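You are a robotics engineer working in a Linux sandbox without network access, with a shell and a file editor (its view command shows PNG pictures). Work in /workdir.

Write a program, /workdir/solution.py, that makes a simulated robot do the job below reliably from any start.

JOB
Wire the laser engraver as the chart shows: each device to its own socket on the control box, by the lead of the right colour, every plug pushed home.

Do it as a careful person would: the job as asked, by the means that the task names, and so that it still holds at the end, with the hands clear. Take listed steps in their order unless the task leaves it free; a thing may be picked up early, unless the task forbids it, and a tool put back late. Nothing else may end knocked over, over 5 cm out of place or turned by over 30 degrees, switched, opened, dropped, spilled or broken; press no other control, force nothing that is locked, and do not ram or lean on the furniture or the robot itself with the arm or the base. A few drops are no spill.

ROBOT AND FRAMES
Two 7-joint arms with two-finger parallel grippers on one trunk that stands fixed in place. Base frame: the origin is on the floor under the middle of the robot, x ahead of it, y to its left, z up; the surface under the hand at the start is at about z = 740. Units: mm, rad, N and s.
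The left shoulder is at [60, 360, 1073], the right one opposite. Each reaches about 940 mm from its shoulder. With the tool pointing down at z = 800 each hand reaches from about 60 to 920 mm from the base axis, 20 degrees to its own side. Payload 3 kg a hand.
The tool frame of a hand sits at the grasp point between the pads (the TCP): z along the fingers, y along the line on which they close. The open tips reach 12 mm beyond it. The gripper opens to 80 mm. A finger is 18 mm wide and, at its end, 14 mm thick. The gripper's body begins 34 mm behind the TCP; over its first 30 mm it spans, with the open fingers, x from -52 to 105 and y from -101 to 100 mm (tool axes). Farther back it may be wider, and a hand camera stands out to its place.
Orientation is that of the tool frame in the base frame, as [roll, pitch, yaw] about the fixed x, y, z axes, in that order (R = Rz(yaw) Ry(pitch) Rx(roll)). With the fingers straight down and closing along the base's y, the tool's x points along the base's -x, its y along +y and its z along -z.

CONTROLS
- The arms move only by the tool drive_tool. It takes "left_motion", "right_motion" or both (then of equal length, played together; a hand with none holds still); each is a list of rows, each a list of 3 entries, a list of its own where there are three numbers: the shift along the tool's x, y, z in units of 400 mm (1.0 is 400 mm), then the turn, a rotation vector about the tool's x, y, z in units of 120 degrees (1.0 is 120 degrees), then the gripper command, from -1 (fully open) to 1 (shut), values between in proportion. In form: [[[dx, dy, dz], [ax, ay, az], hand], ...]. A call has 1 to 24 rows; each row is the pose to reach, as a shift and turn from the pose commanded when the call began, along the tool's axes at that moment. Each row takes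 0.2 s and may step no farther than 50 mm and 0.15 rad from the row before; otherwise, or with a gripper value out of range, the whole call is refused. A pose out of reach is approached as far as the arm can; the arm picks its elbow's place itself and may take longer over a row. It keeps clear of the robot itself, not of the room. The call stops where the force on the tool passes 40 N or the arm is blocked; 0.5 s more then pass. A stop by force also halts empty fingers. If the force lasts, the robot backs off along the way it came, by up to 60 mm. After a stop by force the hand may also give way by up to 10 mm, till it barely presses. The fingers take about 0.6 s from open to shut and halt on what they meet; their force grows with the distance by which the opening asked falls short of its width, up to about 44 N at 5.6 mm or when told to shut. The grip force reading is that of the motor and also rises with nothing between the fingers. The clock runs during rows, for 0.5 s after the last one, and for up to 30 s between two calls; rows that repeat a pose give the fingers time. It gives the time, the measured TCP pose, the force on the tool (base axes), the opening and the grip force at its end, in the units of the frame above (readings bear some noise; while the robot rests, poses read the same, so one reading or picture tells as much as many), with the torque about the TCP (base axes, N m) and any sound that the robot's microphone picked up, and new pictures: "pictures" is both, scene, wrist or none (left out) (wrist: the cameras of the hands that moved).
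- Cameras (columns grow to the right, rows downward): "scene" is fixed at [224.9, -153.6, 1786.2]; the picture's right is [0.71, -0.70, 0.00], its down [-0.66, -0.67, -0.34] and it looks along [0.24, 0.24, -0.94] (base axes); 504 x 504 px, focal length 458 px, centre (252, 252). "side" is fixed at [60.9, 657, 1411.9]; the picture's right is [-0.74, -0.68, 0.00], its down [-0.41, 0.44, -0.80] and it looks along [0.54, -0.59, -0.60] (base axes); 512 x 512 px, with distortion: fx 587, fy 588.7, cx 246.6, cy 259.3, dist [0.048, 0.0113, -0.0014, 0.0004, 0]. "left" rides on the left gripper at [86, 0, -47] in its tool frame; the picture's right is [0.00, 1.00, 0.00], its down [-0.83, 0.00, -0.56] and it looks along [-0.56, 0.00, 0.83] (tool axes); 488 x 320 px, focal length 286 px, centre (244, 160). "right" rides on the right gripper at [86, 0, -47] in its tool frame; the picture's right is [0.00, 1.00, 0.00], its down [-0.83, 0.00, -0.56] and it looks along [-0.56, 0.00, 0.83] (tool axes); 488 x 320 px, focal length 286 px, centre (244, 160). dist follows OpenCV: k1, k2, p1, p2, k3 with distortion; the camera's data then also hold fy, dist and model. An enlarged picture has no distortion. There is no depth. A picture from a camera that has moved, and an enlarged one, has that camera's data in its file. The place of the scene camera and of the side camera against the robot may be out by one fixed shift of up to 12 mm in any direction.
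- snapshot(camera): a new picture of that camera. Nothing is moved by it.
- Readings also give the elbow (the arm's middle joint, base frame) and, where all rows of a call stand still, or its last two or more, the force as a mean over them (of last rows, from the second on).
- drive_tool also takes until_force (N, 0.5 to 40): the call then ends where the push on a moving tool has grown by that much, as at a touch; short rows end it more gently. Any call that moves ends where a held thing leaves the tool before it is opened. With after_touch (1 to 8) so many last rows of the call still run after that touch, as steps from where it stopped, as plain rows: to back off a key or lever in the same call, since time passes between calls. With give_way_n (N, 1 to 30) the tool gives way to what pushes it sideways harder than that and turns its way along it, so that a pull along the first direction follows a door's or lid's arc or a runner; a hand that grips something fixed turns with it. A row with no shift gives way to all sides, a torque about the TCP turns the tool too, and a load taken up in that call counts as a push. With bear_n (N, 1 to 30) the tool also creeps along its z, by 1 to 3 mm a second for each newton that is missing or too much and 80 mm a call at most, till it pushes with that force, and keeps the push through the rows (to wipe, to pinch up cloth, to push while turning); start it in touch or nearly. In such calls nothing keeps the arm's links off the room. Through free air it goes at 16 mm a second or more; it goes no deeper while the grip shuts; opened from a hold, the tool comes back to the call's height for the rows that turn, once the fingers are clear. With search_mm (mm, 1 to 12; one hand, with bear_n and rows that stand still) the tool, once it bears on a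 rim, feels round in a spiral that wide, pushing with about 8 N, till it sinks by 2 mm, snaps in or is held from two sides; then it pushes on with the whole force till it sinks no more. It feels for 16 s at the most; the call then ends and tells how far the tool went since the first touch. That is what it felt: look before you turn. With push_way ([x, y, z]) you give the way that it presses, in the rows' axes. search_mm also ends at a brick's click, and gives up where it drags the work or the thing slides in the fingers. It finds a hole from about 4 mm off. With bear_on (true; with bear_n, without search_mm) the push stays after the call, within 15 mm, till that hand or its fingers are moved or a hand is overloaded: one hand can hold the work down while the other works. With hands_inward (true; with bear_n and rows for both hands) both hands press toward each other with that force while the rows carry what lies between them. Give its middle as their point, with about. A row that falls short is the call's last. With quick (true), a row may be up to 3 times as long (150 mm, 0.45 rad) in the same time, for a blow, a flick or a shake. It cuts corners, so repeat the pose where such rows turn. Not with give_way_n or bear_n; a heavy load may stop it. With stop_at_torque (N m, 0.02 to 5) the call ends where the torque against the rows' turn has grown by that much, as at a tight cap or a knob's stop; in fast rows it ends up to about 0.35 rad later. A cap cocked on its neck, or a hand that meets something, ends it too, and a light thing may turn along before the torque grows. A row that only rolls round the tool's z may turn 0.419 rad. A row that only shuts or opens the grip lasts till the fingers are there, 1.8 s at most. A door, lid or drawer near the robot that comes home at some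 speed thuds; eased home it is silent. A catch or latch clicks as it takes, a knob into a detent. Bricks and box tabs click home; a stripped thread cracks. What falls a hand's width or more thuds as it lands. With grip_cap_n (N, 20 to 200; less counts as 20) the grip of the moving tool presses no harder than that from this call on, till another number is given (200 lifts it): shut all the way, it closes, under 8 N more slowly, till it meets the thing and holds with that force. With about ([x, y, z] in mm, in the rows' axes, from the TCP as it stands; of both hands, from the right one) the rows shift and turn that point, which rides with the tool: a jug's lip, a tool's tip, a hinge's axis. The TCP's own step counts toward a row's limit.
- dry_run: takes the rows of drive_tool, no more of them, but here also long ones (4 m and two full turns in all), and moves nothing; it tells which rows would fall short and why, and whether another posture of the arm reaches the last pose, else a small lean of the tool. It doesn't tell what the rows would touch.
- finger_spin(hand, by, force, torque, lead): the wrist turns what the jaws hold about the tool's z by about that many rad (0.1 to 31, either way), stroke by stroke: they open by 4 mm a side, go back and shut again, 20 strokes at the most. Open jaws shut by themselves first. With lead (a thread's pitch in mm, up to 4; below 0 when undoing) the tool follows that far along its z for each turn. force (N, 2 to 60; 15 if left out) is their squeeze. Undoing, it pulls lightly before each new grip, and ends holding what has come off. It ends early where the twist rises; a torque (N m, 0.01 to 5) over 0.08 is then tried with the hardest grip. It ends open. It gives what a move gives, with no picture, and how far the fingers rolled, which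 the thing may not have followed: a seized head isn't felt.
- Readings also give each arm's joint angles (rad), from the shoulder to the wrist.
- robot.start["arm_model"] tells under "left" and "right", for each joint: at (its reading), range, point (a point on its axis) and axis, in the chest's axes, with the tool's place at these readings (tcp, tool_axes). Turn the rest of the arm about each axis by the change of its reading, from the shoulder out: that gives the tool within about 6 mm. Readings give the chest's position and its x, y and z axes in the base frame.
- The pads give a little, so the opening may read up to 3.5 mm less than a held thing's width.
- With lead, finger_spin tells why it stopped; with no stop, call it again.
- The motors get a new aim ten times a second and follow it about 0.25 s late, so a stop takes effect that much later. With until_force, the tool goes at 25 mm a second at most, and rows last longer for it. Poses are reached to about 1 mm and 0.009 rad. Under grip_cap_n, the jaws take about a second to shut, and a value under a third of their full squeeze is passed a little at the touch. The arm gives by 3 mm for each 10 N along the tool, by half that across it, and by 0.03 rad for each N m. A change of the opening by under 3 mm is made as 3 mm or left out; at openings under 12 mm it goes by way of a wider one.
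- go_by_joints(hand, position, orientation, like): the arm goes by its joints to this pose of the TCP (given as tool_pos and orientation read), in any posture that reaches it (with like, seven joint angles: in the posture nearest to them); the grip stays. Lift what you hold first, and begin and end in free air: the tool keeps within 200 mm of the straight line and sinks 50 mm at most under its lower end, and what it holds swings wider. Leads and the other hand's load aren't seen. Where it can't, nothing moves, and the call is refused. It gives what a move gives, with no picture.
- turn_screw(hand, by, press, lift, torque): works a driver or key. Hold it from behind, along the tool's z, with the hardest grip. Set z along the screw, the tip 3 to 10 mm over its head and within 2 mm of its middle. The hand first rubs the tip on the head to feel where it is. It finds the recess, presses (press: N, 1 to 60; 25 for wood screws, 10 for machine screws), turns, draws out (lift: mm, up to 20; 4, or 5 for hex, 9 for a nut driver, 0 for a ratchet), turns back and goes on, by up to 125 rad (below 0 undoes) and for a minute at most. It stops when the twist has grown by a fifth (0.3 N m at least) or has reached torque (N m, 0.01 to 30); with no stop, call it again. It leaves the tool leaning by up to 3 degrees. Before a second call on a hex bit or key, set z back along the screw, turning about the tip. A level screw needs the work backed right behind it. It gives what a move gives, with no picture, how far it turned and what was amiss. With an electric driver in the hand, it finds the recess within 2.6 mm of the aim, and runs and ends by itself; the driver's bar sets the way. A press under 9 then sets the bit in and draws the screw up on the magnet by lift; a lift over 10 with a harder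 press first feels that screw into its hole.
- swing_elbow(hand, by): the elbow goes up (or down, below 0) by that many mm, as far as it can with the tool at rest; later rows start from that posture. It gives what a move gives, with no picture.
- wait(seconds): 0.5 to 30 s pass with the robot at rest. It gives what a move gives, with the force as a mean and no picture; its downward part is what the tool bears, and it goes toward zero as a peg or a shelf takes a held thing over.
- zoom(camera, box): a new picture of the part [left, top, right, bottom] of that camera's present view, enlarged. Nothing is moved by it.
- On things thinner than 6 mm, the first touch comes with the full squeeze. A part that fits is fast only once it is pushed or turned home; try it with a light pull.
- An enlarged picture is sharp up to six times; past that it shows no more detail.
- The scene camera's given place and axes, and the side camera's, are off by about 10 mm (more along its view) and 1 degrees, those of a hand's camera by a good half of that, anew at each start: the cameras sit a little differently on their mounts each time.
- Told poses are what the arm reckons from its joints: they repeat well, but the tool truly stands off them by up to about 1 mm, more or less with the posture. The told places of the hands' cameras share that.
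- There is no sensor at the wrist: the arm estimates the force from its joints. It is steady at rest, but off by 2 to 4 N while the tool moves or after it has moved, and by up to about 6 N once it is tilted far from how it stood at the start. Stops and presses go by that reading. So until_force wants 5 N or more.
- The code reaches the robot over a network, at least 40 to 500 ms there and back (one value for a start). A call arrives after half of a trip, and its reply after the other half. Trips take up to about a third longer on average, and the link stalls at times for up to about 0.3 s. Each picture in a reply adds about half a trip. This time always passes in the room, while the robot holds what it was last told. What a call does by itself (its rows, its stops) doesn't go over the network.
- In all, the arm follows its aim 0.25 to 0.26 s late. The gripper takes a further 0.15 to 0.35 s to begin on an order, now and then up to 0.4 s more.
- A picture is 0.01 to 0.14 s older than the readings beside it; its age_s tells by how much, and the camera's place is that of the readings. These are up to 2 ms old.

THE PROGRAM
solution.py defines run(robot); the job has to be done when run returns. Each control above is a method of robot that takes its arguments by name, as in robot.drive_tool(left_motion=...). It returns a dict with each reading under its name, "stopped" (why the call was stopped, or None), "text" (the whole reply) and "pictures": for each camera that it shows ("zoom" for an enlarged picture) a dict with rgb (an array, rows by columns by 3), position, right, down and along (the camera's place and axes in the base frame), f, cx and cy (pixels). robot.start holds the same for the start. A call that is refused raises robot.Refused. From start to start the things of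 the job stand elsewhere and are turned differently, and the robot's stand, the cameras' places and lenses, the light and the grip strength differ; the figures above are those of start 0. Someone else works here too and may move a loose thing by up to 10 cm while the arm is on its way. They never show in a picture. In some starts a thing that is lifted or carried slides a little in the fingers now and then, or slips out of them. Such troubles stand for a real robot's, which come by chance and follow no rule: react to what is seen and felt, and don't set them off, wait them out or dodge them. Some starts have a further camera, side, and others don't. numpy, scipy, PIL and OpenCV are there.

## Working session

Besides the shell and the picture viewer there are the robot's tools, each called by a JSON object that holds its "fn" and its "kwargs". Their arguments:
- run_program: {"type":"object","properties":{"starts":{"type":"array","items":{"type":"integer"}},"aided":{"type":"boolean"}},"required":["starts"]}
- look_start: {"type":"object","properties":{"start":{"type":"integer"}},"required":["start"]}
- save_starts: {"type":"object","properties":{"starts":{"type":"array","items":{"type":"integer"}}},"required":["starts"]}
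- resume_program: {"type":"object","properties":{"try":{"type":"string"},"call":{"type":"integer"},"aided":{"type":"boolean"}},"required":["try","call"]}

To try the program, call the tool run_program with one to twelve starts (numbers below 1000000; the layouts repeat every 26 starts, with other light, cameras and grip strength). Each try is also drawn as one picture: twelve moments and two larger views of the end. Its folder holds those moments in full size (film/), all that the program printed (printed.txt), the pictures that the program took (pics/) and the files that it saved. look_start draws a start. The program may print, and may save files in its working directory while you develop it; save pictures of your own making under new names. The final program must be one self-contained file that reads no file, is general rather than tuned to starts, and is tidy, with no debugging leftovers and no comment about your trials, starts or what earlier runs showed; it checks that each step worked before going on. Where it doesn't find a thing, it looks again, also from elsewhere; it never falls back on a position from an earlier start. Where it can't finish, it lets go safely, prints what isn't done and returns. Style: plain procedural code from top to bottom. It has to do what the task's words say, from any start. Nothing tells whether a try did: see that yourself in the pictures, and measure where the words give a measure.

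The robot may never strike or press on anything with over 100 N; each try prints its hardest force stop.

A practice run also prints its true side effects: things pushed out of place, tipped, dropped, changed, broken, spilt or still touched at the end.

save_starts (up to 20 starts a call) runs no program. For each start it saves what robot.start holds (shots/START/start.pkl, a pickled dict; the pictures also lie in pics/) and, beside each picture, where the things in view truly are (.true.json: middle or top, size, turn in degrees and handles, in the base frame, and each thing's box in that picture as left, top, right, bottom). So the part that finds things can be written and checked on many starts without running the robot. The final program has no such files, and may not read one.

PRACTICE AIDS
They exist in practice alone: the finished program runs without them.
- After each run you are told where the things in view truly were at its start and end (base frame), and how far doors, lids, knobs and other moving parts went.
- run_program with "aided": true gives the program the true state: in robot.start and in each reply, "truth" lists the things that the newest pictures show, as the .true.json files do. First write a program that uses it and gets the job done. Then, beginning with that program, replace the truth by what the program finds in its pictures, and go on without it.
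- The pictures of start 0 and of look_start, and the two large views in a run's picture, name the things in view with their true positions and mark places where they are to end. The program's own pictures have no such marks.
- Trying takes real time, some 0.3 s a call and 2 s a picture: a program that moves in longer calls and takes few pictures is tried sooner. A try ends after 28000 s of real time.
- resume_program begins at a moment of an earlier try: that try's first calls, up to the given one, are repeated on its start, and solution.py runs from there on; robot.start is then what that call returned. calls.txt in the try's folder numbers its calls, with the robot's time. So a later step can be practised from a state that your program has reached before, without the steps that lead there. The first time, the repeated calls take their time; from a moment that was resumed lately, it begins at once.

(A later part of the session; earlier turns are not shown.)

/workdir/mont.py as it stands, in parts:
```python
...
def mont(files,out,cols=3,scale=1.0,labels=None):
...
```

{"fn": "run_program", "kwargs": {"starts": [19], "aided": true}}

```text
start 19: the program ran to its end; ended at 105 s after 77 calls; force stops 0; side effects: none; picture: runs/010_start19/film.png
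truly, at the start (base frame, mm): blue lead middle [552.0, 191.0, 743.0]; blue plug middle [573.0, 95.0, 747.0], turned -102.0 degrees; blue plug middle [531.0, 95.0, 747.0], turned -94.0 degrees; green lead middle [368.0, 365.0, 743.0]; green plug middle [407.0, 243.0, 747.0], turned -118.0 degrees; green plug middle [365.0, 237.0, 747.0], turned -118.0 degrees; red lead middle [549.0, 368.0, 742.0]; red plug middle [489.0, 219.0, 747.0], turned -132.0 degrees; red plug middle [453.0, 239.0, 747.0], turned -170.0 degrees; yellow lead middle [294.0, -70.0, 668.0]; yellow plug middle [395.0, 12.0, 748.0], turned -139.0 degrees; yellow plug middle [372.0, 42.0, 748.0], turned -128.0 degrees; white lead middle [460.0, -75.0, 742.0]; white plug middle [497.0, 53.0, 747.0], turned -130.0 degrees; white plug middle [455.0, 58.0, 747.0], turned -105.0 degrees; orange lead middle [555.0, -133.0, 743.0]
truly, at the end (base frame, mm): blue lead middle [552.0, 191.0, 743.0]; blue plug middle [573.0, 95.0, 747.0], turned -102.0 degrees; blue plug middle [531.0, 95.0, 747.0], turned -94.0 degrees; green lead middle [368.0, 365.0, 743.0]; green plug middle [407.0, 243.0, 747.0], turned -118.0 degrees; green plug middle [365.0, 237.0, 747.0], turned -118.0 degrees; red lead middle [549.0, 368.0, 742.0]; red plug middle [489.0, 219.0, 747.0], turned -132.0 degrees; red plug middle [453.0, 239.0, 747.0], turned -170.0 degrees; yellow lead middle [294.0, -70.0, 668.0]; yellow plug middle [395.0, 12.0, 748.0], turned -139.0 degrees; yellow plug middle [372.0, 42.0, 748.0], turned -128.0 degrees; white lead middle [460.0, -75.0, 742.0]; white plug middle [497.0, 53.0, 747.0], turned -130.0 degrees; white plug middle [455.0, 58.0, 747.0], turned -105.0 degrees; orange lead middle [555.0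, -133.0, 743.0]
```

```bash
cd /workdir; d=$(ls -d runs/*|tail -1); cat $d/debug.txt; python3 -c "
import pickle
L=pickle.load(open('$d/log.pkl','rb'))['log']
print([l['tag'] for l in L]); print(str(L[-1]['truth'])[:400]); print(L[-1]['state'].keys())"
```

```text
[37 #28] mount left [-4.4  8.5 12.8  0.3 -0.3 -0.2] [7 8 7 6 6 5 6 4 4] [[663.  209.1 780.5]
 [663.  169.2 780.7]
 [662.9 129.3 780.8]
 [663.1  89.4 780.7]
 [663.   49.5 780.8]
 [663.    9.7 780.8]
 [663.4 399.1 780.3]
 [663.4 294.1 780.3]
 [663.4 504.2 780.3]]
[73 #54] mount right [-7.4 -1.1 -1.8 -0.1 -0.  -0.5] [5 6 7 7 7 8 5 4 3] [[ 664.3  210.3  780. ]
 [ 664.3  170.2  780. ]
 [ 664.3  130.1  780. ]
 [ 664.3   90.1  780.1]
 [ 664.3   50.   780.1]
 [ 664.2   10.   780.3]
 [ 664.   -79.9  780.5]
 [ 663.9 -204.7  830.4]
 [ 663.7 -334.6  830.5]]
['', '', '', '', '', '', '', '', '', '', '', '', '', '', '', '', '', '', '', '', '', '', '', '', '', 'survey', 'survey', 'survey', 'close', 'close', 'hover', 'survey', 'survey', 'survey']
[{'name': 'blue lead', 'centre': [552.0, 191.0, 743.0], 'corners': [[573.0, 117.0, 747.0], [566.0, 248.0, 742.0], [535.0, 249.0, 742.0], [531.0, 117.0, 747.0]], 'top_z': 747.0}, {'name': 'blue plug', 'centre': [573.0, 95.0, 747.0], 'size': [14.0, 14.0, 48.0], 'yaw': -102.0, 'tilt': 90, 'foot_top_z': [740.0, 754.0]}, {'name': 'blue plug', 'centre': [531.0, 95.0, 747.0], 'size': [14.0, 14.0, 48.0], 
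dict_keys(['stopped', 'taken'])
```

```bash
cd /workdir && ls && for f in src/a_head.py src/b_motion.py src/c_camera.py; do echo "=== $f"; cat $f; done
```

```text
base.py
collect.py
geo.py
mont.py
motion.py
pics
rect.py
rings.py
runs
shots
solution.py
src
start0
t_ba.py
v
=== src/a_head.py
"""Wire the laser engraver: six leads, twelve plugs, each pushed home in its socket.

The hand cameras find the sockets (and are calibrated on them), then the plugs.
Each plug is gripped from above by its sides, felt into its socket and checked.
Lengths are in mm, angles in degrees, forces in N, all in the base frame.
"""
from types import SimpleNamespace

import cv2
import numpy as np
from scipy import ndimage
from scipy.optimize import least_squares, minimize
from scipy.spatial.transform import Rotation

# The chart: the colour of the lead for each label.
CHART = {"AIR": "blue", "FAN": "green", "POWER": "red",
         "X": "yellow", "LASER": "white", "Y": "orange"}
# The control box's sockets from left to right, and the devices from the box outward.
BOX_LABELS = ("AIR", "FAN", "POWER", "X", "LASER", "Y")
DEVICE_LABELS = {"left": ("AIR", "FAN", "POWER"), "right": ("Y", "LASER", "X")}
SIDE = {"left": 1, "right": -1}
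HUES = {"red": 0, "orange": 21, "yellow": 42, "green": 135, "blue": 218}

TABLE_Z = 740.0
SOCKET_PITCH = 40.0
RING_RADIUS = 3.6
PLUG_HALF = np.array([14.0, 7.0, 7.0])      # the plug's body; its pin points along +x
PIN_LENGTH = 10.0
CAMERA_IN_TOOL = np.array([86.0, 0.0, -47.0])
FINGERS_DOWN = np.diag([-1.0, 1.0, -1.0])


=== src/b_motion.py
# ---------------------------------------------------------------- moving

def turned(yaw, tilt=0.0, roll=0.0):
    """Axes with x heading along yaw and raised by tilt."""
    return Rotation.from_euler("ZYX", [yaw, -tilt, roll], degrees=True).as_matrix()


def tool_axes(angles):
    """The tool's axes: fingers down, the camera behind them and looking along yaw."""
    return turned(*angles) @ FINGERS_DOWN


def heading(yaw):
    return turned(yaw)[:, 0]


def tool_pose(s, hand):
    """The measured TCP and its yaw (not wrapped), tilt and roll."""
    axes = Rotation.from_euler("xyz", s.now[hand + "_orientation"]).as_matrix()
    yaw, pitch, roll = Rotation.from_matrix(axes @ FINGERS_DOWN).as_euler("ZYX", degrees=True)
    yaw = s.yaw[hand] + (yaw - s.yaw[hand] + 180) % 360 - 180
    return np.array(s.now[hand + "_tool_pos"], float), np.array([yaw, -pitch, roll])


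def drive(s, hand, rows, **options):
    s.now = s.robot.drive_tool(**{hand + "_motion": rows}, **options)


def move(s, hand, position, angles=None, step=40.0, **options):
    """Drive the TCP along a straight line. Tells whether it got there."""
    position = np.asarray(position, float)
    goal = tool_pose(s, hand)[1] if angles is None else np.array([*angles, 0.0][:3], float)
    for _ in range(5):
        here, now = tool_pose(s, hand)
        axes = tool_axes(now)
        count = int(max(np.linalg.norm(position - here) / step, np.abs(goal - now).sum() / 8)) + 1
        parts = np.arange(1, min(count, 24) + 1) / count
        rows = []
        for part in parts:
            turn = Rotation.from_matrix(axes.T @ tool_axes(now + (goal - now) * part))
            rows.append([(axes.T @ (position - here) * part / 400).tolist(),
                         (turn.as_rotvec(degrees=True) / 120).tolist(), s.grip[hand]])
        drive(s, hand, rows, **options)
        s.yaw[hand] = now[0] + (goal[0] - now[0]) * parts[-1] / 2
        s.yaw[hand] = tool_pose(s, hand)[1][0]
        if count <= 24 or s.now["stopped"]:
            break
    here, now = tool_pose(s, hand)
    arrived = np.linalg.norm(position - here) < 4 and np.abs(goal - now).max() < 3
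    if not arrived: dbg(s, 'MISS', hand, position, goal, here - position, now - goal, s.now['stopped'], np.round(s.now[hand + '_joint angles'], 2).tolist())  #DBG
    return arrived


def hold_still(s, hand, rows=3, **options):
    drive(s, hand, [[[0, 0, 0], [0, 0, 0], s.grip[hand]]] * rows, **options)


def set_gap(s, hand, gap, wait=True):
    """Ask for this opening; without wait the fingers go there during the next move."""
    s.grip[hand] = 1 - gap / 40
    if wait:
        hold_still(s, hand)


def park(s, hand):
    move(s, hand, [420, 480 * SIDE[hand], 1050], (0, 0))


=== src/c_camera.py
# ---------------------------------------------------------------- cameras

def corrected(picture, mount):
    """The picture with its camera shifted (mount[:3]) and turned (mount[3:]) on its mount."""
    u, _, v = np.linalg.svd(np.column_stack([picture[k] for k in ("right", "down", "along")]))
    axes = u @ v @ Rotation.from_rotvec(mount[3:], degrees=True).as_matrix()
    return dict(picture, position=np.asarray(picture["position"]) + u @ v @ mount[:3],
                right=axes[:, 0], down=axes[:, 1], along=axes[:, 2])


def snapshot(s, hand):
    return s.robot.snapshot(camera=hand)["pictures"][hand]


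def project(view, points):
    """Picture coordinates (column, row) of points."""
    d = np.asarray(points, float) - view["position"]
    scale = view["f"] / np.maximum(d @ view["along"], 1.0)
    return np.stack([view["cx"] + scale * (d @ view["right"]),
                     view["cy"] + scale * (d @ view["down"])], -1)


def on_level(view, pixels, z):
    """The points at height z that these pixels show."""
    rays = (view["along"] + (pixels[..., :1] - view["cx"]) / view["f"] * view["right"]
            + (pixels[..., 1:] - view["cy"]) / view["f"] * view["down"])
    return view["position"] + rays * (z - view["position"][2]) / rays[..., 2:]


def sample(view, image, points, outside=0.0):
    """The values of a one-channel image where it shows these points."""
    pixels = project(view, points) - 0.5
    return ndimage.map_coordinates(image, [pixels[..., 1], pixels[..., 0]], order=1, cval=outside)


def place_camera(s, hand, place, angles):
    return move(s, hand, np.asarray(place) - tool_axes(angles) @ CAMERA_IN_TOOL, angles)


def face_toward(s, hand, point, yaw=0, tilt=10, roll=0, elevation=35, distance=190):
    """Bring the camera before a point on the devices' fronts."""
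    place = point - distance * turned(yaw, -elevation)[:, 0]
    return place_camera(s, hand, place, (yaw, tilt, roll))


def balanced(picture):
    """The picture's colours in proportion to those of the light table top."""
    image = picture["rgb"].astype(np.float32) + 2
    pixels = image[::3, ::3].reshape(-1, 3)
    pale = pixels[(pixels.min(1) > 0.55 * pixels.max(1)) & (pixels.max(1) < 255)]
    if len(pale) > 100:
        pixels = pale
    return image / np.median(pixels[pixels.sum(1) >= np.median(pixels.sum(1))], 0)
```

```bash
cd /workdir && for f in src/d_sockets.py src/z_debug.py collect.py mont.py; do echo "=== $f"; cat $f; done; ls runs
```

```text
=== src/d_sockets.py
# ---------------------------------------------------------------- sockets

def find_pump(picture):
    """The middle of the foot of the blue pump's front, or None."""
    image = cv2.GaussianBlur(balanced(picture), (0, 0), 1)
    blue = (image[..., 2] > 1.45 * image[..., 0]).astype(np.uint8)
    for operation, size in ((cv2.MORPH_OPEN, 3), (cv2.MORPH_CLOSE, 7), (cv2.MORPH_OPEN, 21)):
        blue = cv2.morphologyEx(blue, operation, np.ones((size, size)))
    count, labels, stats, _ = cv2.connectedComponentsWithStats(blue)
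    if count < 2:
        return None
    pixels = np.argwhere(labels == 1 + stats[1:, cv2.CC_STAT_AREA].argmax())[:, ::-1] + 0.5
    points = on_level(picture, pixels, TABLE_Z)
    front = points[:, 0].min()
    across = points[points[:, 0] < front + 15, 1]
    return np.array([front, (across.min() + across.max()) / 2, TABLE_Z])


def find_rings(view, front, least=0.68):
    """The centres of the sockets' rims, taken to lie in the upright plane x = front."""
    per_mm = 3
    middle = view["position"][1] + (front - view["position"][0]) * view["along"][1] / view["along"][0]
    y, z = np.meshgrid(middle + np.arange(-220, 220, 1 / per_mm),
                       TABLE_Z + np.arange(10, 125, 1 / per_mm))
    points = np.stack([np.full_like(y, front), y, z], -1)
    colours = view["rgb"].astype(np.float32)
    flat = sample(view, (colours.min(-1) + colours.mean(-1)) / 2, points, outside=-1)
    radius = np.hypot(*np.mgrid[-20:21, -20:21]) / per_mm
    rim = np.exp(-2 * (radius - RING_RADIUS) ** 2)
    hole = 1 / (1 + np.exp(4 * (radius - RING_RADIUS + 0.2)))
    score = np.maximum(*[cv2.matchTemplate(flat, (rim - dark * hole).astype(np.float32),
                                           cv2.TM_CCOEFF_NORMED) for dark in (0, 0.6)])
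    score[ndimage.minimum_filter(flat, 31)[20:-20, 20:-20] < 0] = 0
    peaks = (score == ndimage.maximum_filter(score, 21)) & (score > least)
    rings = []
    for i, j in np.argwhere(peaks[1:-1, 1:-1]) + 1:
        shift = [(a - c) / (2 * (a - 2 * b + c) - 1e-9)
                 for a, b, c in (score[i, j - 1:j + 2], score[i - 1:i + 2, j])]
        rings.append(points[i + 20, j + 20] + np.array([0, *shift]) / per_mm)
    return np.array(sorted(rings, key=lambda ring: -ring[1])).reshape(-1, 3)


def find_box(view, front):
    """The control box's six evenly spaced sockets from left to right, or None."""
    for offset in (0, -15, 15, -30, 30):
        rings = find_rings(view, front + offset)
        for first in rings:
            row = rings[(abs(rings[:, 2] - first[2]) < 8) & (rings[:, 1] <= first[1])][:6]
            steps = np.linalg.norm(np.diff(row, axis=0), axis=1)
            if len(row) == 6 and np.ptp(steps) < 4 and abs(steps.mean() - SOCKET_PITCH) < 8:
                return view["position"] + (row - view["position"]) * SOCKET_PITCH / steps.mean()
    return None


def adjust(pictures, sightings, mount, sockets):
    """Fit the camera's mount and the sockets' places to all sightings of their rims."""
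    def misfit(values):
        views = [corrected(picture, values[:6]) for picture in pictures]
        places = values[6:].reshape(-1, 3)
        seen = [project(views[k], places[n]) - pixel for k, n, pixel in sightings]
        pitch = np.linalg.norm(np.diff(places[:6], axis=0), axis=1) - SOCKET_PITCH
        return np.concatenate([*seen, pitch, values[:3] / 20, values[3:6] / 2,
                               (places[:, 0] - places[:6, 0].mean()) / 3])

    values = least_squares(misfit, np.r_[mount, sockets.ravel()], loss="soft_l1", ftol=1e-4).x
    return values[:6], values[6:].reshape(-1, 3)


def map_sockets(s, hand, guess):
    """Calibrate this hand's camera on the control box and find the sockets on its side."""
    side = SIDE[hand]
    for shift, distance in ((0, 230), (0, 200), (60, 250), (-60, 250), (140, 250), (-140, 250)):
        face_toward(s, hand, guess + [0, shift, 0], tilt=15, distance=distance)
        pictures = [snapshot(s, hand)]
        sockets = find_box(pictures[0], guess[0])
        if sockets is not None:
            break
    else:
        return False
    mount = np.zeros(6)
    sightings = [(0, n, project(pictures[0], place)) for n, place in enumerate(sockets)]

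    def look(point, **how):
        nonlocal mount, sockets
        face_toward(s, hand, point, **how)
        pictures.append(snapshot(s, hand))
        view = corrected(pictures[-1], mount)
        for ring in find_rings(view, sockets[:6, 0].mean()):
            apart = np.linalg.norm(sockets - ring, axis=1)
            if apart.min() > 35 and side * (ring[1] - sockets[:6, 1].mean()) > 3 * SOCKET_PITCH:
                sockets = np.vstack([sockets, ring])
                apart = np.append(apart, 0)
            if apart.min() < 12:
                sightings.append((len(pictures) - 1, apart.argmin(), project(view, ring)))
        mount, sockets = adjust(pictures, sightings, mount, sockets)

    for yaw, tilt, roll, elevation in ((0, -5, 0, 48), (20, 10, 20, 38), (40, 10, 0, 38),
                                       (-15, 22, -20, 30), (-40, 10, 0, 38)):
        look(sockets[:6].mean(0), yaw=yaw, tilt=tilt, roll=roll, elevation=elevation)
    middle = sockets[:6].mean(0)
    for distance, elevation in ((210, 38), (190, 44), (240, 34)):
        for n, out in enumerate(range(170, 480, 60)):
            look(middle + [0, side * out, 20], yaw=12 * (-1) ** n,
                 distance=distance, elevation=elevation)
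        times = np.bincount([n for _, n, _ in sightings])
        devices = sorted(sockets[6:][times[6:] >= 2], key=lambda place: side * place[1])
        if len(devices) == len(DEVICE_LABELS[hand]):
            break
    else:
        return False
    s.mount[hand] = mount
    s.box = sockets[:6].mean(0)
    s.front = s.box[0]
    for label, place in zip(DEVICE_LABELS[hand], devices):
        for name, at in ((label + " on the control box", sockets[BOX_LABELS.index(label)]),
                         (label + " on the device", place)):
            s.sockets.append(SimpleNamespace(name=name, label=label, place=at, hand=hand,
                                             colour=CHART[label], filled=False))
    dbg(s, 'mount', hand, mount, times, sockets)  #DBG
    return True


def map_installation(s):
    for hand in SIDE:
        set_gap(s, hand, 0, wait=False)
        park(s, hand)
    for x, y, z in ((520, 240, 1050), (440, 340, 1080), (560, 80, 1080), (600, 420, 1080)):
        move(s, "left", [x, y, z], (0, 0))
        pump = find_pump(snapshot(s, "left"))
        if pump is not None and map_sockets(s, "left", pump + [0, -4.5 * SOCKET_PITCH, 40]):
            break
    else:
        return False
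    rise(s, "left")
    park(s, "left")
    found = map_sockets(s, "right", s.box)
    rise(s, "right")
    return found


def rise(s, hand):
    here, _ = tool_pose(s, hand)
    move(s, hand, [here[0] - 30, here[1], 980])


=== src/z_debug.py
import pickle
def dbg(s, *a):
    with np.printoptions(precision=1, suppress=True, linewidth=250):
        line = f"[{s.now['clock']:.0f} #{s.robot.n}] " + ' '.join(f'{x:.2f}' if isinstance(x, (float, np.floating)) else str(x) for x in a)
    open('debug.txt', 'a').write(line + '\n')
class Tap:
    def __init__(self, robot):
        self.r = robot; self.start = robot.start; self.Refused = robot.Refused; self.n = 0; self.log = []; self.tag = ''
    def __getattr__(self, name):
        f = getattr(self.r, name)
        def call(**kw):
            out = f(**kw); self.n += 1
            if name in ('snapshot', 'zoom'):
                P = list(out['pictures'].values())[0]
                self.log.append(dict(n=self.n, tag=self.tag, hand=kw['camera'], P=P, truth=out.get('truth'), state={k: v for k, v in out.items() if k not in ('pictures', 'text', 'truth')}))
            return out
        return call
def save(s):
    pickle.dump(dict(log=s.robot.log, s={k: v for k, v in vars(s).items() if k not in ('robot', 'now')}), open('log.pkl', 'wb'))
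=== collect.py
def run(robot):
    s = SimpleNamespace(robot=Tap(robot), now=robot.start, yaw=dict(left=0., right=0.), grip=dict(left=-1., right=-1.), mount={}, sockets=[])
    ok = map_installation(s)
    for hand in ('right', 'left'):
        sg = SIDE[hand]
        s.robot.tag = 'survey'
        truth = {}
        for D, dy in ((300, 60), (170, 60), (170, 230)):
            place_camera(s, hand, [s.front - D, s.box[1] + sg * dy, 1030], (0, -22))
            r = s.robot.snapshot(camera=hand)
            for t in (r.get('truth') or []):
                if t['name'] == 'white plug': truth[tuple(t['centre'])] = t
        if hand == 'right':
            for c in truth:
                s.robot.tag = 'close'
                place_camera(s, hand, [c[0] - 40, c[1], 1030], (0, -22))
                s.robot.zoom(camera=hand, box=[163, 83, 325, 189])
            for c in list(truth)[:1]:
                s.robot.tag = 'hover'
                move(s, hand, [c[0], c[1] - 8, 960], (90, 12))
                if s.front - c[0] > 125:
                    move(s, hand, [c[0], c[1] - 8, 815], (90, 12))
                    snapshot(s, hand)
                move(s, hand, [c[0], c[1] - 8, 960], (90, 12))
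        park(s, hand)
    save(s)
=== mont.py
import sys,cv2,numpy as np
def mont(files,out,cols=3,scale=1.0,labels=None):
    ims=[cv2.imread(f) if isinstance(f,str) else f for f in files]
    ims=[cv2.resize(i,None,fx=scale,fy=scale,interpolation=cv2.INTER_CUBIC if scale>1 else cv2.INTER_AREA) for i in ims]
    h=max(i.shape[0] for i in ims);w=max(i.shape[1] for i in ims)
    rows=(len(ims)+cols-1)//cols
    M=np.zeros((rows*h,cols*w,3),np.uint8)
    for k,i in enumerate(ims):
        r,c=divmod(k,cols)
        if i.ndim==2: i=cv2.cvtColor(i,cv2.COLOR_GRAY2BGR)
        M[r*h:r*h+i.shape[0],c*w:c*w+i.shape[1]]=i
        t=labels[k] if labels else (files[k].split('/')[-1][:-4] if isinstance(files[k],str) else str(k))
        cv2.putText(M,t,(c*w+3,r*h+14),0,0.5,(0,255,255),1)
    cv2.imwrite(out,M)
if __name__=='__main__':
    mont(sys.argv[4:],sys.argv[1],int(sys.argv[2]),float(sys.argv[3]))
003_start1
004_start0
005_start0
006_start0
007_start0
008_start0
009_start0
009_start13
009_start19
010_start19
```

```bash
cd /workdir && cat src/[a-d]_*.py src/z_debug.py collect.py > solution.py && ls runs/010_start19 runs/010_start19/pics | head -80; cat runs/010_start19/debug.txt; python3 -c "
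import json
d=json.load(open('shots/0/pics/000_scene.true.json')) if False else None
import glob
print(glob.glob('shots/0/*'), glob.glob('shots/0/pics/*'))
"
```

```text
runs/010_start19:
calls.txt
debug.txt
film
film.png
log.pkl
pics
printed.txt
solution.py

runs/010_start19/pics:
000_left.json
000_left.png
000_right.json
000_right.png
000_scene.json
000_scene.png
000_side.json
000_side.png
005_left.json
005_left.png
007_left.json
007_left.png
009_left.json
009_left.png
012_left.json
012_left.png
014_left.json
014_left.png
017_left.json
017_left.png
020_left.json
020_left.png
022_left.json
022_left.png
024_left.json
024_left.png
027_left.json
027_left.png
029_left.json
029_left.png
031_left.json
031_left.png
034_left.json
034_left.png
039_right.json
039_right.png
041_right.json
041_right.png
044_right.json
044_right.png
046_right.json
046_right.png
049_right.json
049_right.png
051_right.json
051_right.png
054_right.json
054_right.png
056_right.json
056_right.png
058_right.json
058_right.png
061_right.json
061_right.png
063_right.json
063_right.png
065_right.json
065_right.png
069_right.json
069_right.png
071_right.json
071_right.png
074_right.json
074_right.png
076_zoom.json
076_zoom.png
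078_zoom.json
078_zoom.png
082_right.json
[37 #28] mount left [-4.4  8.5 12.8  0.3 -0.3 -0.2] [7 8 7 6 6 5 6 4 4] [[663.  209.1 780.5]
 [663.  169.2 780.7]
 [662.9 129.3 780.8]
 [663.1  89.4 780.7]
 [663.   49.5 780.8]
 [663.    9.7 780.8]
 [663.4 399.1 780.3]
 [663.4 294.1 780.3]
 [663.4 504.2 780.3]]
[73 #54] mount right [-7.4 -1.1 -1.8 -0.1 -0.  -0.5] [5 6 7 7 7 8 5 4 3] [[ 664.3  210.3  780. ]
 [ 664.3  170.2  780. ]
 [ 664.3  130.1  780. ]
 [ 664.3   90.1  780.1]
 [ 664.3   50.   780.1]
 [ 664.2   10.   780.3]
 [ 664.   -79.9  780.5]
 [ 663.9 -204.7  830.4]
 [ 663.7 -334.6  830.5]]
['shots/0/start.pkl', 'shots/0/pics'] ['shots/0/pics/000_scene.png', 'shots/0/pics/000_left.json', 'shots/0/pics/000_left.png', 'shots/0/pics/000_side.true.json', 'shots/0/pics/000_scene.json', 'shots/0/pics/000_scene.true.json', 'shots/0/pics/000_right.true.json', 'shots/0/pics/000_right.png', 'shots/0/pics/000_left.true.json', 'shots/0/pics/000_side.json', 'shots/0/pics/000_right.json', 'shots/0/pics/000_side.png']
```

{"fn": "run_program", "kwargs": {"starts": [0,1,2,3,4,5], "aided": true}}

```text
start 0: the program ran to its end; ended at 94 s after 77 calls; force stops 0; side effects: none; picture: runs/011_start0/film.png
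truly, at the start (base frame, mm): blue lead middle [513.0, 109.0, 743.0]; blue plug middle [552.0, 19.0, 747.0], turned -91.0 degrees; blue plug middle [511.0, 11.0, 747.0], turned -83.0 degrees; green lead middle [304.0, 216.0, 742.0]; green plug middle [352.0, 97.0, 747.0], turned -147.0 degrees; green plug middle [310.0, 88.0, 747.0], turned -166.0 degrees; red lead middle [380.0, 190.0, 742.0]; red plug middle [427.0, 36.0, 747.0], turned -93.0 degrees; red plug middle [386.0, 29.0, 747.0], turned -133.0 degrees; yellow lead middle [388.0, -283.0, 742.0]; yellow plug middle [367.0, -111.0, 747.0], turned -115.0 degrees; yellow plug middle [326.0, -121.0, 747.0], turned -107.0 degrees; white lead middle [440.0, -218.0, 742.0]; white plug middle [448.0, -85.0, 747.0], turned -118.0 degrees; white plug middle [406.0, -89.0, 747.0], turned -92.0 degrees; orange lead middle [528.0, -277.0, 743.0]
truly, at the end (base frame, mm): blue lead middle [513.0, 109.0, 743.0]; blue plug middle [552.0, 19.0, 747.0], turned -91.0 degrees; blue plug middle [511.0, 11.0, 747.0], turned -83.0 degrees; green lead middle [304.0, 216.0, 742.0]; green plug middle [352.0, 97.0, 747.0], turned -147.0 degrees; green plug middle [310.0, 88.0, 747.0], turned -166.0 degrees; red lead middle [380.0, 190.0, 742.0]; red plug middle [427.0, 36.0, 747.0], turned -93.0 degrees; red plug middle [386.0, 29.0, 747.0], turned -133.0 degrees; yellow lead middle [388.0, -283.0, 742.0]; yellow plug middle [367.0, -111.0, 747.0], turned -115.0 degrees; yellow plug middle [326.0, -121.0, 747.0], turned -107.0 degrees; white lead middle [440.0, -218.0, 742.0]; white plug middle [448.0, -85.0, 747.0], turned -118.0 degrees; white plug middle [406.0, -89.0, 747.0], turned -92.0 degrees; orange lead middle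 [528.0, -277.0, 743.0]

start 1: the program ran to its end; ended at 132 s after 77 calls; force stops 0; side effects: none; picture: runs/011_start1/film.png
truly, at the start (base frame, mm): blue lead middle [624.0, 313.0, 743.0]; blue plug middle [680.0, 233.0, 747.0], turned -68.0 degrees; blue plug middle [642.0, 217.0, 747.0], turned 117.0 degrees; green lead middle [471.0, 319.0, 743.0]; green plug middle [513.0, 197.0, 747.0], turned -117.0 degrees; green plug middle [471.0, 191.0, 747.0], turned -117.0 degrees; red lead middle [664.0, 288.0, 744.0]; red plug middle [688.0, 132.0, 747.0], turned -87.0 degrees; red plug middle [646.0, 133.0, 747.0], turned -91.0 degrees; yellow lead middle [494.0, -74.0, 742.0]; yellow plug middle [512.0, 98.0, 747.0], turned -127.0 degrees; yellow plug middle [470.0, 97.0, 747.0], turned -120.0 degrees; white lead middle [634.0, 0.0, 747.0]; white plug middle [599.0, 125.0, 747.0], turned 137.0 degrees; white plug middle [561.0, 109.0, 747.0], turned -67.0 degrees; orange lead middle [604.0, -72.0, 743.0]
truly, at the end (base frame, mm): blue lead middle [624.0, 313.0, 743.0]; blue plug middle [680.0, 233.0, 747.0], turned -68.0 degrees; blue plug middle [642.0, 217.0, 747.0], turned 117.0 degrees; green lead middle [471.0, 319.0, 743.0]; green plug middle [513.0, 197.0, 747.0], turned -117.0 degrees; green plug middle [471.0, 191.0, 747.0], turned -117.0 degrees; red lead middle [664.0, 288.0, 744.0]; red plug middle [688.0, 132.0, 747.0], turned -87.0 degrees; red plug middle [646.0, 133.0, 747.0], turned -91.0 degrees; yellow lead middle [494.0, -74.0, 742.0]; yellow plug middle [512.0, 98.0, 747.0], turned -127.0 degrees; yellow plug middle [470.0, 97.0, 747.0], turned -120.0 degrees; white lead middle [634.0, 0.0,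 747.0]; white plug middle [599.0, 125.0, 747.0], turned 137.0 degrees; white plug middle [561.0, 109.0, 747.0], turned -67.0 degrees; orange lead middle [604.0, -72.0, 743.0]

start 2: the program ran to its end; ended at 106 s after 77 calls; force stops 0; side effects: none; picture: runs/011_start2/film.png
truly, at the start (base frame, mm): blue lead middle [658.0, 284.0, 743.0]; blue plug middle [628.0, 191.0, 747.0], turned -132.0 degrees; blue plug middle [591.0, 212.0, 747.0], turned -124.0 degrees; green lead middle [500.0, 194.0, 743.0]; green plug middle [459.0, 72.0, 747.0], turned -147.0 degrees; green plug middle [422.0, 92.0, 747.0], turned -153.0 degrees; red lead middle [560.0, 292.0, 743.0]; red plug middle [554.0, 129.0, 747.0], turned 105.0 degrees; red plug middle [517.0, 148.0, 747.0], turned -85.0 degrees; yellow lead middle [491.0, -222.0, 743.0]; yellow plug middle [459.0, -53.0, 747.0], turned -72.0 degrees; yellow plug middle [419.0, -65.0, 747.0], turned -129.0 degrees; white lead middle [509.0, -68.0, 743.0]; white plug middle [580.0, 44.0, 747.0], turned -30.0 degrees; white plug middle [541.0, 61.0, 747.0], turned -22.0 degrees; orange lead middle [677.0, -219.0, 743.0]
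truly, at the end (base frame, mm): blue lead middle [658.0, 284.0, 743.0]; blue plug middle [628.0, 191.0, 747.0], turned -132.0 degrees; blue plug middle [591.0, 212.0, 747.0], turned -124.0 degrees; green lead middle [500.0, 194.0, 743.0]; green plug middle [459.0, 72.0, 747.0], turned -147.0 degrees; green plug middle [422.0, 92.0, 747.0], turned -153.0 degrees; red lead middle [560.0, 292.0, 743.0]; red plug middle [554.0, 129.0, 747.0], turned 105.0 degrees; red plug middle [517.0, 148.0, 747.0], turned -85.0 degrees; yellow lead middle [491.0, -222.0, 743.0]; yellow plug middle [459.0, -53.0, 747.0], turned -72.0 degrees; yellow plug middle [419.0, -65.0, 747.0], turned -129.0 degrees; white lead middle [509.0, -68.0, 743.0]; white plug middle [580.0, 44.0, 747.0], turned -30.0 degrees; white plug middle [541.0, 61.0, 747.0], turned -22.0 degrees; orange lead middle [677.0, -219.0, 743.0]

start 3: the program ran to its end; ended at 95 s after 77 calls; force stops 0; side effects: none; picture: runs/011_start3/film.png
truly, at the start (base frame, mm): blue lead middle [722.0, 185.0, 743.0]; blue plug middle [697.0, 90.0, 747.0], turned -129.0 degrees; blue plug middle [659.0, 110.0, 747.0], turned -122.0 degrees; green lead middle [538.0, 289.0, 743.0]; green plug middle [509.0, 164.0, 747.0], turned -2.0 degrees; green plug middle [470.0, 180.0, 747.0], turned 78.0 degrees; red lead middle [530.0, 207.0, 745.0]; red plug middle [587.0, 61.0, 747.0], turned -103.0 degrees; red plug middle [546.0, 51.0, 747.0], turned -115.0 degrees; yellow lead middle [477.0, -104.0, 742.0]; yellow plug middle [499.0, 68.0, 747.0], turned -128.0 degrees; yellow plug middle [457.0, 68.0, 747.0], turned -121.0 degrees; white lead middle [640.0, -214.0, 742.0]; white plug middle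 [658.0, -82.0, 747.0], turned -122.0 degrees; white plug middle [616.0, -83.0, 747.0], turned -96.0 degrees; orange lead middle [748.0, -166.0, 743.0]
truly, at the end (base frame, mm): blue lead middle [722.0, 185.0, 743.0]; blue plug middle [697.0, 90.0, 747.0], turned -129.0 degrees; blue plug middle [659.0, 110.0, 747.0], turned -122.0 degrees; green lead middle [538.0, 289.0, 743.0]; green plug middle [509.0, 164.0, 747.0], turned -2.0 degrees; green plug middle [470.0, 180.0, 747.0], turned 78.0 degrees; red lead middle [530.0, 207.0, 745.0]; red plug middle [587.0, 61.0, 747.0], turned -103.0 degrees; red plug middle [546.0, 51.0, 747.0], turned -115.0 degrees; yellow lead middle [477.0, -104.0, 742.0]; yellow plug middle [499.0, 68.0, 747.0], turned -128.0 degrees; yellow plug middle [457.0, 68.0, 747.0], turned -121.0 degrees; white lead middle [640.0, -214.0, 742.0]; white plug middle [658.0, -82.0, 747.0], turned -122.0 degrees; white plug middle [616.0, -83.0, 747.0], turned -96.0 degrees; orange lead middle [748.0, -166.0, 743.0]

start 4: the program ran to its end; ended at 110 s after 77 calls; force stops 0; side effects: none; picture: runs/011_start4/film.png
truly, at the start (base frame, mm): blue lead middle [556.0, 210.0, 743.0]; blue plug middle [589.0, 117.0, 747.0], turned -94.0 degrees; blue plug middle [548.0, 112.0, 747.0], turned -87.0 degrees; green lead middle [359.0, 258.0, 742.0]; green plug middle [421.0, 146.0, 747.0], turned -144.0 degrees; green plug middle [382.0, 132.0, 747.0], turned -154.0 degrees; red lead middle [490.0, 369.0, 742.0]; red plug middle [516.0, 211.0, 747.0], turned -101.0 degrees; red plug middle [473.0, 210.0, 747.0], turned -139.0 degrees; yellow lead middle [348.0, -217.0, 741.0]; yellow plug middle [411.0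, -56.0, 747.0], turned -20.0 degrees; yellow plug middle [370.0, -46.0, 747.0], turned -9.0 degrees; white lead middle [428.0, -112.0, 742.0]; white plug middle [487.0, 5.0, 747.0], turned 123.0 degrees; white plug middle [448.0, 21.0, 747.0], turned 88.0 degrees; orange lead middle [574.0, -58.0, 743.0]
truly, at the end (base frame, mm): blue lead middle [556.0, 210.0, 743.0]; blue plug middle [589.0, 117.0, 747.0], turned -94.0 degrees; blue plug middle [548.0, 112.0, 747.0], turned -87.0 degrees; green lead middle [359.0, 258.0, 742.0]; green plug middle [421.0, 146.0, 747.0], turned -144.0 degrees; green plug middle [382.0, 132.0, 747.0], turned -154.0 degrees; red lead middle [490.0, 369.0, 742.0]; red plug middle [516.0, 211.0, 747.0], turned -101.0 degrees; red plug middle [473.0, 210.0, 747.0], turned -139.0 degrees; yellow lead middle [348.0, -217.0, 741.0]; yellow plug middle [411.0, -56.0, 747.0], turned -20.0 degrees; yellow plug middle [370.0, -46.0, 747.0], turned -9.0 degrees; white lead middle [428.0, -112.0, 742.0]; white plug middle [487.0, 5.0, 747.0], turned 123.0 degrees; white plug middle [448.0, 21.0, 747.0], turned 88.0 degrees; orange lead middle [574.0, -58.0, 743.0]

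start 5: the program ran to its end; ended at 103 s after 77 calls; force stops 0; side effects: none; picture: runs/011_start5/film.png
truly, at the start (base frame, mm): blue lead middle [594.0, 120.0, 743.0]; blue plug middle [647.0, 37.0, 747.0], turned -30.0 degrees; blue plug middle [608.0, 22.0, 747.0], turned -68.0 degrees; green lead middle [485.0, 130.0, 743.0]; green plug middle [457.0, 5.0, 747.0], turned -156.0 degrees; green plug middle [418.0, 20.0, 747.0], turned -164.0 degrees; red lead middle [574.0, 111.0, 743.0]; red plug middle [594.0, -47.0, 747.0], turned -179.0 degrees; red plug middle [552.0, -49.0, 747.0], turned 171.0 degrees; yellow lead middle [490.0, -372.0, 742.0]; yellow plug middle [473.0, -200.0, 747.0], turned -108.0 degrees; yellow plug middle [432.0, -209.0, 747.0], turned -122.0 degrees; white lead middle [541.0, -308.0, 742.0]; white plug middle [556.0, -177.0, 747.0], turned -95.0 degrees; white plug middle [514.0, -178.0, 747.0], turned 66.0 degrees; orange lead middle [678.0, -256.0, 743.0]
truly, at the end (base frame, mm): blue lead middle [594.0, 120.0, 743.0]; blue plug middle [647.0, 37.0, 747.0], turned -30.0 degrees; blue plug middle [608.0, 22.0, 747.0], turned -68.0 degrees; green lead middle [485.0, 130.0, 743.0]; green plug middle [457.0, 5.0, 747.0], turned -156.0 degrees; green plug middle [418.0, 20.0, 747.0], turned -164.0 degrees; red lead middle [574.0, 111.0, 743.0]; red plug middle [594.0, -47.0, 747.0], turned -179.0 degrees; red plug middle [552.0, -49.0, 747.0], turned 171.0 degrees; yellow lead middle [490.0, -372.0, 742.0]; yellow plug middle [473.0, -200.0, 747.0], turned -108.0 degrees; yellow plug middle [432.0, -209.0, 747.0], turned -122.0 degrees; white lead middle [541.0, -308.0, 742.0]; white plug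 middle [556.0, -177.0, 747.0], turned -95.0 degrees; white plug middle [514.0, -178.0, 747.0], turned 66.0 degrees; orange lead middle [678.0, -256.0, 743.0]
```

```bash
cd /workdir && for k in 0 1 2 3 4 5; do echo == $k; cat runs/011_start$k/debug.txt | grep -v '^ \['; done; python3 - <<'E'
import pickle,cv2
from mont import mont
ims=[];lab=[]
for k in (0,1,2):
    L=pickle.load(open(f'runs/011_start{k}/log.pkl','rb'))['log']
    for e in L:
        if e['tag']=='survey' and e['hand']=='right' or (e['tag']=='survey' and len([x for x in lab if x.startswith(f'{k}:')])<4):
            ims.append(e['P']['rgb'][...,::-1].copy());lab.append(f"{k}:{e['n']}")
mont(ims,'v/a.png',4,1.0,lab)
E
```

```text
== 0
[32 #28] mount left [-0.5 -7.   1.1  0.1 -0.2 -0.5] [7 8 8 6 6 5 5 6 4] [[614.4 111.8 779.9]
[64 #54] mount right [-0.9 -2.   5.4  0.   0.1 -0. ] [5 6 7 7 7 8 4 4 3] [[ 615.2  110.2  780.1]
== 1
[45 #28] mount left [ 5.6 -1.6 -1.8  0.1 -0.2 -0.4] [7 8 7 6 6 5 5 6 5] [[765.2 211.6 780.4]
[58 #33] MISS right [718.2 115.5 875.9] [ 0. -5.  0.] [-10.2  -0.3   2. ] [0.1 4.3 0. ] None [0.62, 1.23, 0.03, 0.6, -0.02, 1.33, 0.64]
[70 #41] MISS right [721.5 146.8 866.7] [-40.  10.   0.] [-27.6 -34.5   0.9] [ 24.4  11.6 -19.2] None [0.84, 1.33, -0.29, 0.5, -0.21, 1.44, 1.13]
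[89 #54] mount right [-2.8 -4.2  6.2  0.2 -0.4  0.5] [4 6 7 7 7 8 5 4 3] [[ 765.   210.2  781. ]
[103 #62] MISS right [621.1 125.  954.2] [  0. -22.   0.] [ 0.7 -9.4 -1.4] [-0.1  0.2 -0.1] None [0.59, 1.19, 0.18, 0.45, 0.07, 1.8, 0.69]
== 2
[37 #28] mount left [-1.8 -1.6 -3.3  0.1  0.2 -0.3] [7 8 8 6 6 5 6 4 4] [[714.8 159.7 779.4]
[71 #54] mount right [-1.1 -2.2 -8.1 -0.3  0.7  0.5] [5 6 7 7 8 8 6 4 3] [[ 714.9  159.4  780.9]
== 3
[33 #28] mount left [-1.6  2.5 -2.7  0.6 -0.3  0.5] [7 8 8 6 6 5 5 6 4] [[765.3 158.5 780.8]
[66 #56] mount right [ 1.6 -0.1 -7.9 -0.3 -0.1  0.5] [3 4 6 7 7 7 5 4 3] [[ 764.9  159.6  780.8]
== 4
[37 #28] mount left [-4.3  0.2  1.6 -0.2 -0.  -0.3] [7 8 8 6 6 5 5 4 4] [[664.2 211.3 781.1]
[74 #54] mount right [-2.  -0.4 11.  -0.1 -0.   0.3] [5 6 7 7 7 8 5 4 3] [[ 666.   209.8  780.3]
== 5
[34 #28] mount left [ 2.7 -3.9  7.6  0.5 -0.4 -0.4] [7 8 7 6 6 5 5 6 4] [[ 715.6   58.5  780.9]
[68 #54] mount right [-3.5  1.7  2.5  0.3  0.5 -0.2] [5 6 7 7 7 8 5 4 3] [[ 714.5   60.   780.8]
```

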